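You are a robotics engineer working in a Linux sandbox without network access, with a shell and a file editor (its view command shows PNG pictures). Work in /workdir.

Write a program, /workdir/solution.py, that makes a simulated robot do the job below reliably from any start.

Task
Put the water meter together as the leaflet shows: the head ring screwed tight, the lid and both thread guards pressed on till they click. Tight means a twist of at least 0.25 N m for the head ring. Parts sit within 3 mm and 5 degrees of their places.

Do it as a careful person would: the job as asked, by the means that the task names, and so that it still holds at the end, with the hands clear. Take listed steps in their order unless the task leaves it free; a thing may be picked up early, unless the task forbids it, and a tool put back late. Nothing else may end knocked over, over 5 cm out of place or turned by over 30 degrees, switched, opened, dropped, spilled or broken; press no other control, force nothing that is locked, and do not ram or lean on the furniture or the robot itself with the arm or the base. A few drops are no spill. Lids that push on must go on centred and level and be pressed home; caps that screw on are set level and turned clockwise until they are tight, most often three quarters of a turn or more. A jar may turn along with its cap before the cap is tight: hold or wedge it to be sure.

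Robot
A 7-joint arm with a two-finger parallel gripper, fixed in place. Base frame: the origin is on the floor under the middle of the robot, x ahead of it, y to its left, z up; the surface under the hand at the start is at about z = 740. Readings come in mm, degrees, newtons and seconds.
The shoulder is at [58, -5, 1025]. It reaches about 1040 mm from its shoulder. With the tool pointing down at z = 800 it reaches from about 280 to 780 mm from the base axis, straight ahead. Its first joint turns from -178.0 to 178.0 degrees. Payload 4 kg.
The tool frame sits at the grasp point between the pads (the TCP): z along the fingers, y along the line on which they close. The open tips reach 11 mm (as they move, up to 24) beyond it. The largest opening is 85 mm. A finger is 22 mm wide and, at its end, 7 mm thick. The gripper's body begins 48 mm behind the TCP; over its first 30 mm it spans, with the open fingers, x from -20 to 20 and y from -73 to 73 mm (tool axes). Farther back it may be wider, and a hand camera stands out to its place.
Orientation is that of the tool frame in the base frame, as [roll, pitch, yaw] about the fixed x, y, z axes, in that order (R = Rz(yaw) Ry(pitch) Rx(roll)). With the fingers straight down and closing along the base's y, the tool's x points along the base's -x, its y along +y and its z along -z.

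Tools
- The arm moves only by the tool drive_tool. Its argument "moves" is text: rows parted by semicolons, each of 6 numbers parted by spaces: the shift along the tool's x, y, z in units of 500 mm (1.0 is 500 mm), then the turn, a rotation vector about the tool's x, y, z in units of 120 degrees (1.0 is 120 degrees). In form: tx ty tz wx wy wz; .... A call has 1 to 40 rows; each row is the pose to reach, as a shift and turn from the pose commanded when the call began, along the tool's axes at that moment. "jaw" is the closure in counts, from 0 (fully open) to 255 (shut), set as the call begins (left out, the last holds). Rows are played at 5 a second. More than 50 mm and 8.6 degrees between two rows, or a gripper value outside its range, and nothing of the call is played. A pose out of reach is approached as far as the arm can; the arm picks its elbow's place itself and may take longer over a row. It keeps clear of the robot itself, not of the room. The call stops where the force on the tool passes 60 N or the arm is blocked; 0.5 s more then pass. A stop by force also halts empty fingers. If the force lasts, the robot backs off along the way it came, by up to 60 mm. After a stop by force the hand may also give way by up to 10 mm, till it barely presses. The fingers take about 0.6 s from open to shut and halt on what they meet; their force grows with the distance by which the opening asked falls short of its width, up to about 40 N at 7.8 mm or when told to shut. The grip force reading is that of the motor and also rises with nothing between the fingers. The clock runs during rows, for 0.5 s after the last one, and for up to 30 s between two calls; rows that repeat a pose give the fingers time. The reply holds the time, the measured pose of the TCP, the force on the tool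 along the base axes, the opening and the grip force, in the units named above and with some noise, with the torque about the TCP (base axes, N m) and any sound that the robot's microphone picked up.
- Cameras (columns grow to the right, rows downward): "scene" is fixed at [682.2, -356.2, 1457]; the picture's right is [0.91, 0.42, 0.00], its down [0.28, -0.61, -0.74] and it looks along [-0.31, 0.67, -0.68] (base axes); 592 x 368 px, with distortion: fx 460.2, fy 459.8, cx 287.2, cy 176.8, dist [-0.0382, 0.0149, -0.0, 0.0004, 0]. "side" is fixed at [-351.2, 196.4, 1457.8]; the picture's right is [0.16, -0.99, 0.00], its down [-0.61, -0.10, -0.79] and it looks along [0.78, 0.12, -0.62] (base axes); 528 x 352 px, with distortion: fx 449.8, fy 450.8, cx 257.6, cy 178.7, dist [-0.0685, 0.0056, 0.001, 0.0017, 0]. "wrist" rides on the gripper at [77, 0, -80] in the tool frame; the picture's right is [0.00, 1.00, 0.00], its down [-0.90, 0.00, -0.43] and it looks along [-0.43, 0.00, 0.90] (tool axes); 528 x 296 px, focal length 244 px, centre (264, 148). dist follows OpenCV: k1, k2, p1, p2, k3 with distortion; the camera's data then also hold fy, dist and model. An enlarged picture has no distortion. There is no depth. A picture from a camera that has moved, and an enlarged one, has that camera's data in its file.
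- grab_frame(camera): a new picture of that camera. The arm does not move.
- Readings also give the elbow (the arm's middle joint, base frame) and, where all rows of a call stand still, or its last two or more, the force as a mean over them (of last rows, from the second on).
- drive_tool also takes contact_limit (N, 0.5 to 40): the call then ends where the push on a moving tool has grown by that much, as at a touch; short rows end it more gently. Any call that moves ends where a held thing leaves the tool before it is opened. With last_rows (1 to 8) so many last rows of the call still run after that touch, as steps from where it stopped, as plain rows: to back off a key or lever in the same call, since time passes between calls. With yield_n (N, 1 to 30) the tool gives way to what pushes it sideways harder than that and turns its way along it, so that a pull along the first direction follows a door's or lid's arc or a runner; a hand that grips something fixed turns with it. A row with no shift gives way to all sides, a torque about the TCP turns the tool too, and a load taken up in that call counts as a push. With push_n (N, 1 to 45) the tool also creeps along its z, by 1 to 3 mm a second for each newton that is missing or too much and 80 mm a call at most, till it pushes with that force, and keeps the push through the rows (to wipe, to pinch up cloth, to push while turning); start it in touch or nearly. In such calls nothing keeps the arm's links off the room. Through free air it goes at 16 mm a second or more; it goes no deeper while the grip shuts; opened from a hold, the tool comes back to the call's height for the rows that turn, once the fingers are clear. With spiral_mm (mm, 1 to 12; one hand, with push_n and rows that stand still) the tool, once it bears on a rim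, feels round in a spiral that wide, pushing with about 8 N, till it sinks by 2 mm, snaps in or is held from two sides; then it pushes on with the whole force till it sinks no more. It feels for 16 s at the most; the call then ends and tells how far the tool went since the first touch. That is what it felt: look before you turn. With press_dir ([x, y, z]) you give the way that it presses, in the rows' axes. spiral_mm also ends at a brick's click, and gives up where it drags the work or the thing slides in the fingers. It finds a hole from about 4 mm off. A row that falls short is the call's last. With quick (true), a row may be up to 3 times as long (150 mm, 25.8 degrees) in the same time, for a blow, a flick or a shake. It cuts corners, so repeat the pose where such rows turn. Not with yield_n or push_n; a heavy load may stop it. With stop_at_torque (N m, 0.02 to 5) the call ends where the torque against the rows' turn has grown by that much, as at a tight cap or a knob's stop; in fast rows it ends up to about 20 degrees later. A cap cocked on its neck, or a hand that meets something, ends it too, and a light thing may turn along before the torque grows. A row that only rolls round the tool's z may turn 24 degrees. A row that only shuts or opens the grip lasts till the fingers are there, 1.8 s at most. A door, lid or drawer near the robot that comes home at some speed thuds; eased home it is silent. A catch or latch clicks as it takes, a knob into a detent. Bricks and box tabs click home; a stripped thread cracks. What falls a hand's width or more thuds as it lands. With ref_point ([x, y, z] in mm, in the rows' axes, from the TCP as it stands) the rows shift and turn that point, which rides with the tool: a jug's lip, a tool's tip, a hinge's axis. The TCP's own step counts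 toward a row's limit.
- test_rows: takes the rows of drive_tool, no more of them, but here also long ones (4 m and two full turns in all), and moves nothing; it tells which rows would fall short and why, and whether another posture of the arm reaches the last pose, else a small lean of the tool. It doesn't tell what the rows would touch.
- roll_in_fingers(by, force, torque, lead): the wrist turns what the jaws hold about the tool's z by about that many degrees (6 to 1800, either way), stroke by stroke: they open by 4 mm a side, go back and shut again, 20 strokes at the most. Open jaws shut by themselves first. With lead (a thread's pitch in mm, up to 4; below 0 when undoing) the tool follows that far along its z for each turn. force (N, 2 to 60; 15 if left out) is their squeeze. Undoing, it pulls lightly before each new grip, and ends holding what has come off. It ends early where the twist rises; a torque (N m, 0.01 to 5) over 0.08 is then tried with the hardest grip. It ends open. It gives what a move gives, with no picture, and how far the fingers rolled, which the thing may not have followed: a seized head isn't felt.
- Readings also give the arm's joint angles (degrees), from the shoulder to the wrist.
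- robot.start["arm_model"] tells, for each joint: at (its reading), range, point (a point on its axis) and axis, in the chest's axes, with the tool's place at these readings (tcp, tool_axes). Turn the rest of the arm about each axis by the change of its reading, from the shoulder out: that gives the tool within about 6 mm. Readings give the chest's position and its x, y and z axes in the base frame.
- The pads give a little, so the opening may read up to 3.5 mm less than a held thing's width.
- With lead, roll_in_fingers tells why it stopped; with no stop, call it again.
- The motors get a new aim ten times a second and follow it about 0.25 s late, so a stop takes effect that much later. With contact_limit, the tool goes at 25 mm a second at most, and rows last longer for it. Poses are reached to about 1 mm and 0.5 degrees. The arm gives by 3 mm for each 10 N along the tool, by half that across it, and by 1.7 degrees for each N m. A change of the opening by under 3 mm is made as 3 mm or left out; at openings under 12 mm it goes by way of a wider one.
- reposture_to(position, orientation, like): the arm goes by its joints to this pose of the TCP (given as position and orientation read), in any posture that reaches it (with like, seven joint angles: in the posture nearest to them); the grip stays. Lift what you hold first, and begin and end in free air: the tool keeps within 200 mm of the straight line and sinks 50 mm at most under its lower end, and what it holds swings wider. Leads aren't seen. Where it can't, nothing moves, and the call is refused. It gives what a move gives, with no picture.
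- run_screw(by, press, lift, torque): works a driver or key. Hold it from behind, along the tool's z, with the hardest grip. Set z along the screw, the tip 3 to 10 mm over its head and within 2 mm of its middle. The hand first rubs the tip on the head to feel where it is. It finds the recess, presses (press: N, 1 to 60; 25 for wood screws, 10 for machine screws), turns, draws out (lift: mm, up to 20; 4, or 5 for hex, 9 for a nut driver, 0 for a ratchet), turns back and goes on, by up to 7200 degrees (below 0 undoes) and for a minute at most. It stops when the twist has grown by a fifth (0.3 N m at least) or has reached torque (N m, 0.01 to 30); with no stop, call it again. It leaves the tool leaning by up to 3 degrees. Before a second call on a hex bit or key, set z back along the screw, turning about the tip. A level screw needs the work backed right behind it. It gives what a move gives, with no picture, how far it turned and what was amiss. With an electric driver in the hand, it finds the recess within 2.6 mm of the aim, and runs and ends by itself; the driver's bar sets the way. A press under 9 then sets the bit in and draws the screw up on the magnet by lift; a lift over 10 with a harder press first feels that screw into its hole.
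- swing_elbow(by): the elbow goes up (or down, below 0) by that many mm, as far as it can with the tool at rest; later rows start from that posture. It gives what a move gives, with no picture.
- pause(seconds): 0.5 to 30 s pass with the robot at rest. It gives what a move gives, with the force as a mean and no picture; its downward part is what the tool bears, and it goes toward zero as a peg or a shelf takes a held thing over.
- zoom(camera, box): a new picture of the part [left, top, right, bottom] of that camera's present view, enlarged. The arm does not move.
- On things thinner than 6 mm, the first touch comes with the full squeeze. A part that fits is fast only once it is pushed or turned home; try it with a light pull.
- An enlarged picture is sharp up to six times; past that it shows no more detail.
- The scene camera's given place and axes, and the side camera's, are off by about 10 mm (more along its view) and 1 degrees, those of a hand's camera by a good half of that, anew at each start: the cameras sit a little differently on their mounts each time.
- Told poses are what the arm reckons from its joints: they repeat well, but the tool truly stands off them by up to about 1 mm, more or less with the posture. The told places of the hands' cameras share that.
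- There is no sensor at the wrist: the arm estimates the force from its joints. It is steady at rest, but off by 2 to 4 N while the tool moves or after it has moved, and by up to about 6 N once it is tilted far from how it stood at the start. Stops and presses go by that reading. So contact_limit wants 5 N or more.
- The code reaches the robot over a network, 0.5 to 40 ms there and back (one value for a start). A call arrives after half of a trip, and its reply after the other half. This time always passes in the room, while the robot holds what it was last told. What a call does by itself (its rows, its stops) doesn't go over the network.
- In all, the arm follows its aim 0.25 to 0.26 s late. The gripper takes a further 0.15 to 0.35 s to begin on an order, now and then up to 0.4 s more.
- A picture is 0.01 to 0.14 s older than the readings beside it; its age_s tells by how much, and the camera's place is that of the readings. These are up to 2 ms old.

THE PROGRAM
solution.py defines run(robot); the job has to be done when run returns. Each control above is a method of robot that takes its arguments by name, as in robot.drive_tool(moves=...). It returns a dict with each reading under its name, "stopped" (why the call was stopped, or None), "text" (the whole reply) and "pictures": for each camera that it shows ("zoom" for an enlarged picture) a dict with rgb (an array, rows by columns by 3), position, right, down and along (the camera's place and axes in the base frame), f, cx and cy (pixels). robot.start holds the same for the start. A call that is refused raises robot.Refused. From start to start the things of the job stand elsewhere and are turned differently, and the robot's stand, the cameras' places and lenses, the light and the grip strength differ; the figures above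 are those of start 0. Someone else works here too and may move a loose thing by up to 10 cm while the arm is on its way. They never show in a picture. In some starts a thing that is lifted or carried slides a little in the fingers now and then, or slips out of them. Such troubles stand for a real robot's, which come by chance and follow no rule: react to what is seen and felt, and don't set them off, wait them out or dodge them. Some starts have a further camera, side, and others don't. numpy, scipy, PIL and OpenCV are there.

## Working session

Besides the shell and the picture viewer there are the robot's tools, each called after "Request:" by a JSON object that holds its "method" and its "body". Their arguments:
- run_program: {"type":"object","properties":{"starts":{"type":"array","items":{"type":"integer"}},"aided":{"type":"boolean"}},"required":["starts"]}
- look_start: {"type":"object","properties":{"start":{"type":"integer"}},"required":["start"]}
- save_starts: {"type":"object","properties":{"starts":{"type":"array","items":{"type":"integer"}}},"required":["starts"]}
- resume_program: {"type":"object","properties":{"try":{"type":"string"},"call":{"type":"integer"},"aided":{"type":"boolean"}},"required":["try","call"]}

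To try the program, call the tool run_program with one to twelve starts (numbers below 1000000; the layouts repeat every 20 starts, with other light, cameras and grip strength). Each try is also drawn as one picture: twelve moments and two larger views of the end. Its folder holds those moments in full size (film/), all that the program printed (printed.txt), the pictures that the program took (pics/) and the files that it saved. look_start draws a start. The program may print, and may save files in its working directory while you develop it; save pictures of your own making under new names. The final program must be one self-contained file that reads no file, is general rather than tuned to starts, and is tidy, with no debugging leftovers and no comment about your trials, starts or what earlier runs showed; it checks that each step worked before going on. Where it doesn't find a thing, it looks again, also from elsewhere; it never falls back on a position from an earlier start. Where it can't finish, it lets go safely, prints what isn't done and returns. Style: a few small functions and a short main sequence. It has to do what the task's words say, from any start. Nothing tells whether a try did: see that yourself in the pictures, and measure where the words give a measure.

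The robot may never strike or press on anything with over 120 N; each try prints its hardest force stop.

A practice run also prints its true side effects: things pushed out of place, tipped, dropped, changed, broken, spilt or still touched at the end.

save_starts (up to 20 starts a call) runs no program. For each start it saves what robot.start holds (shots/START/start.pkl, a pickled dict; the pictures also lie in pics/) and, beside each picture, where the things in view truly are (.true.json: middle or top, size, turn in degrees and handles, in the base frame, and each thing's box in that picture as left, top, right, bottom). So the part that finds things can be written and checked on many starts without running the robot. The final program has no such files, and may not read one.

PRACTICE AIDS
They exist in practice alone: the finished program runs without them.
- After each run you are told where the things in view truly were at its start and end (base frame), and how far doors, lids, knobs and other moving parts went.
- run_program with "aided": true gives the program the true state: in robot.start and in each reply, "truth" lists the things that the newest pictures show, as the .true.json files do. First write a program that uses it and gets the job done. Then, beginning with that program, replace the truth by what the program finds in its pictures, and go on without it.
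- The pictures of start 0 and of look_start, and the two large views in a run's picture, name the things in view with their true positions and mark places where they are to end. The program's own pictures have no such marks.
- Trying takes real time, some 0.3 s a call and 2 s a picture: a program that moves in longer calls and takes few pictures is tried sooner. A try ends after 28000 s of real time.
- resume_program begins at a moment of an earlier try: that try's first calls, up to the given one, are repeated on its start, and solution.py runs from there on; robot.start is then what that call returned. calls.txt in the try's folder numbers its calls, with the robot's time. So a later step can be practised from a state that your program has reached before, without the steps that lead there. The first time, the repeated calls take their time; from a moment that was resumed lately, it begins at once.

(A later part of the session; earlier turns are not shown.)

Request:
{"method": "resume_program", "body": {"try": "045_start6104", "call": 496}}

```text
start 6104: the program ran to its end; ended at 828 s after 0 calls; force stops 0; side effects: none; picture: runs/048_start6104/film.png
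truly, at the start (base frame, mm): sieve basket middle [318.0, 531.0, 752.0], turned -51.0 degrees; measuring cup middle [576.0, 289.0, 755.0], turned 48.0 degrees; impeller middle [536.0, 508.0, 763.0], turned 9.0 degrees; bearing plate middle [382.0, 473.0, 747.0], turned 83.0 degrees; dial register middle [261.0, 302.0, 752.0], turned 19.0 degrees; seal ring middle [527.0, 195.0, 752.0], turned -45.0 degrees; head ring middle [451.0, 536.0, 771.0], turned -24.0 degrees; dial lid middle [761.0, 180.0, 746.0], turned -9.0 degrees; thread guard middle [337.0, 289.0, 756.0], turned -105.0 degrees; thread guard middle [444.0, 167.0, 756.0], turned -86.0 degrees; leaflet middle [769.0, 491.0, 873.0], turned -50.0 degrees
truly, at the end (base frame, mm): seal ring middle [487.0, 360.0, 798.0], turned 44.0 degrees; head ring middle [488.0, 361.0, 832.0], turned 11.0 degrees; dial lid middle [488.0, 361.0, 863.0], turned 137.0 degrees; thread guard middle [378.0, 478.0, 756.0], turned -170.0 degrees; thread guard middle [444.0, 167.0, 756.0], turned -86.0 degrees; leaflet middle [769.0, 491.0, 873.0], turned -50.0 degrees
None [606.0, 419.4, 985.9] [-179.0, 0.2, -47.5] [-1.0, 0.9, 1.7] 85.2
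```

```bash
cd /workdir; cp solution.py dev/probe_start.txt; cp dev_v4/solution_final.py solution.py; cmp solution.py runs/045_start6104/solution.py && echo "restored"
```

```text
restored
```

```bash
cd /workdir; cmp solution.py dev_v4/solution_final.py && echo same_as_final; for d in runs/045_*; do cmp solution.py $d/solution.py && echo same $d; done; wc -l solution.py; python -m py_compile solution.py && echo compiles; grep -n "open(\|truth\|pickle\|imwrite\|\.save(\|np\.load" solution.py; ls runs | tail -25
```

```text
same_as_final
same runs/045_start5015
same runs/045_start5136
same runs/045_start5257
same runs/045_start5378
same runs/045_start5499
same runs/045_start5620
same runs/045_start5741
same runs/045_start5862
same runs/045_start5983
same runs/045_start6104
same runs/045_start6225
same runs/045_start6347
1547 solution.py
compiles
044_start3005
044_start3126
044_start3247
044_start3368
044_start3489
044_start3610
044_start3731
044_start3852
044_start3973
044_start4094
045_start5015
045_start5136
045_start5257
045_start5378
045_start5499
045_start5620
045_start5741
045_start5862
045_start5983
045_start6104
045_start6225
045_start6347
046_start6104
047_start6104
048_start6104
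```

```bash
cd /workdir; sed -n 1,60p solution.py; echo ...; tail -90 solution.py
```

```text
"""Assemble the water meter: sieve, cup, impeller, plate, register, seal, head ring, lid, guards.

The wrist camera finds each thing by its colour and measures it by fitting its shape to the edges in a
picture. Each part is measured before it is gripped, in the fingers, and again once it is fitted. A part
that has been moved or has fallen is looked for, stood up and fitted again. The main sequence is run().

Lengths are in mm and angles in degrees. A pose is a (position, axes) pair in the base frame.
The heading is the compass direction in which the wrist camera looks when the fingers point down.
"""
from contextlib import suppress
from dataclasses import dataclass, replace
from itertools import product

import cv2
import numpy as np
from scipy.ndimage import map_coordinates, maximum_filter
from scipy.optimize import least_squares
from scipy.spatial.transform import Rotation

X, Y, Z = np.eye(3)
TABLE = 740.0
SHOULDER = np.array([59.0, 0.0, 1025.0])
WRIST_TO_TCP = 310.0
WRIST_RANGE = (265.0, 722.0)  # usable distance from the shoulder to the wrist
CAMERA_IN_TOOL = np.array([77.0, 0.0, -80.0])
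PIPE_Z, FLANGE_Z, RIM_Z = 38.0, 56.4, 68.4  # heights on the housing, over the table
PIPE_END = 65.3  # from the housing's axis


class Trouble(Exception):
    """A step did not work."""


class Missing(Trouble):
    """A part can't be found, so trying again is of no use."""


# ---------------------------------------------------------------- geometry

def turn(vector):
    return Rotation.from_rotvec(vector, degrees=True).as_matrix()


def turn_between(axes, other):
    """The rotation vector, in the first frame, that leads to the second."""
    return Rotation.from_matrix(axes.T @ other).as_rotvec(degrees=True)


def unit(v):
    return v / np.linalg.norm(v, axis=-1, keepdims=True)


def length(v):
    return float(np.linalg.norm(v))


def wrap(angle):
    return (angle + 180) % 360 - 180


...
    hand.go(*over_meter(bench, HEAD.seat + 42, HEAD.width), contact_limit=6)
    for _ in range(5):
        reply = hand.read(hand.call('roll_in_fingers', by=1440, force=20, torque=TIGHT, lead=2))
        tight = 'torque' in (reply['stopped'] or '') and reply['fingers rolled'] < 200
        if tight:
            break
    hand.jaws(75)
    hand.shift(45 * Z)
    if not tight:
        raise Trouble('the head ring does not come tight')


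def press_home(bench, part, pos, axes, way):
    """Press with the shut fingertips on a place of the part until it clicks."""
    hand = bench.hand
    hand.jaws(0)
    for _ in range(2):
        if not hand.snaps:
            hand.travel(at_height(pos + 8 * way, hand.pos[2]), axes)
            hand.go(pos + 8 * way, contact_limit=6)
            hand.go(pos - 2 * way, step=3, contact_limit=6)
            press(hand, way, 50)
            hand.shift(8 * way)
            hand.shift(35 * Z)
    if not hand.snaps:
        raise Trouble(f'the {part.name} does not click')


def make_fast(bench, part):
    """Ease, screw or press a part home as it needs, and check the result."""
    seat, way = seat_of(bench, part)
    bench.top = max(bench.top, seat[0][2] + part.shape.height)
    if part is SEAL:
        return seat_seal(bench)
    if part is HEAD:
        screw_tight(bench)
    if part is LID:
        press_home(bench, part, *over_meter(bench, bench.top - TABLE + 2, 0), way)
    if part in GUARDS:
        end = seat[0] + (9.5 + 2 + 11) * way + (16.5 - 6 + tip_length(0)) * Z
        press_home(bench, part, end, tool_axes(bearing(-way)), way)
    if not is_seated(bench, part, 3, 0):
        raise Trouble(f'the {part.name} is not home in its place')


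def check_beneath(bench, part):
    """A falling part can knock the one before it off the meter; that one is then fitted again."""
    stacked = [other for other in PARTS[:PARTS.index(part)] if other is not SEAL]
    on_table = length((bench.places[part][0] - bench.housing[0])[:2]) > 35
    if stacked and HEAD not in stacked and on_table and not is_on(bench, stacked[-1]):
        with suppress(Missing):
            persist(bench, stacked[-1])


def fit_part(bench, part, again):
    lost = again or part not in bench.places
    if not (lost and is_on(bench, part)):
        if lost:
            find_again(bench, part)
            check_beneath(bench, part)
        pick(bench, part)
        bench.hand.snaps = 0
        (push_on_guard if part in GUARDS else slip_on_seal if part is SEAL else stack)(bench, part)
    make_fast(bench, part)
    bench.places.pop(part, None)


def persist(bench, part):
    """Fit a part, starting over where something goes wrong."""
    for attempt in range(ATTEMPTS):
        try:
            return fit_part(bench, part, again=attempt > 0)
        except Trouble as trouble:
            let_go(bench, part)
            if isinstance(trouble, Missing) or attempt == ATTEMPTS - 1:
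                raise


def run(robot):
    hand, todo = Hand(robot), list(PARTS)
    try:
        bench = Bench(hand)
        bench.survey(PARTS)
        while todo:
            persist(bench, todo[0])
            todo.pop(0)
    except Trouble as why:
        print(f'Stopped, because {why}. Not fitted: ' + ', '.join(part.name for part in todo))
    with suppress(Trouble):
        hand.rise(TABLE + 220)
```

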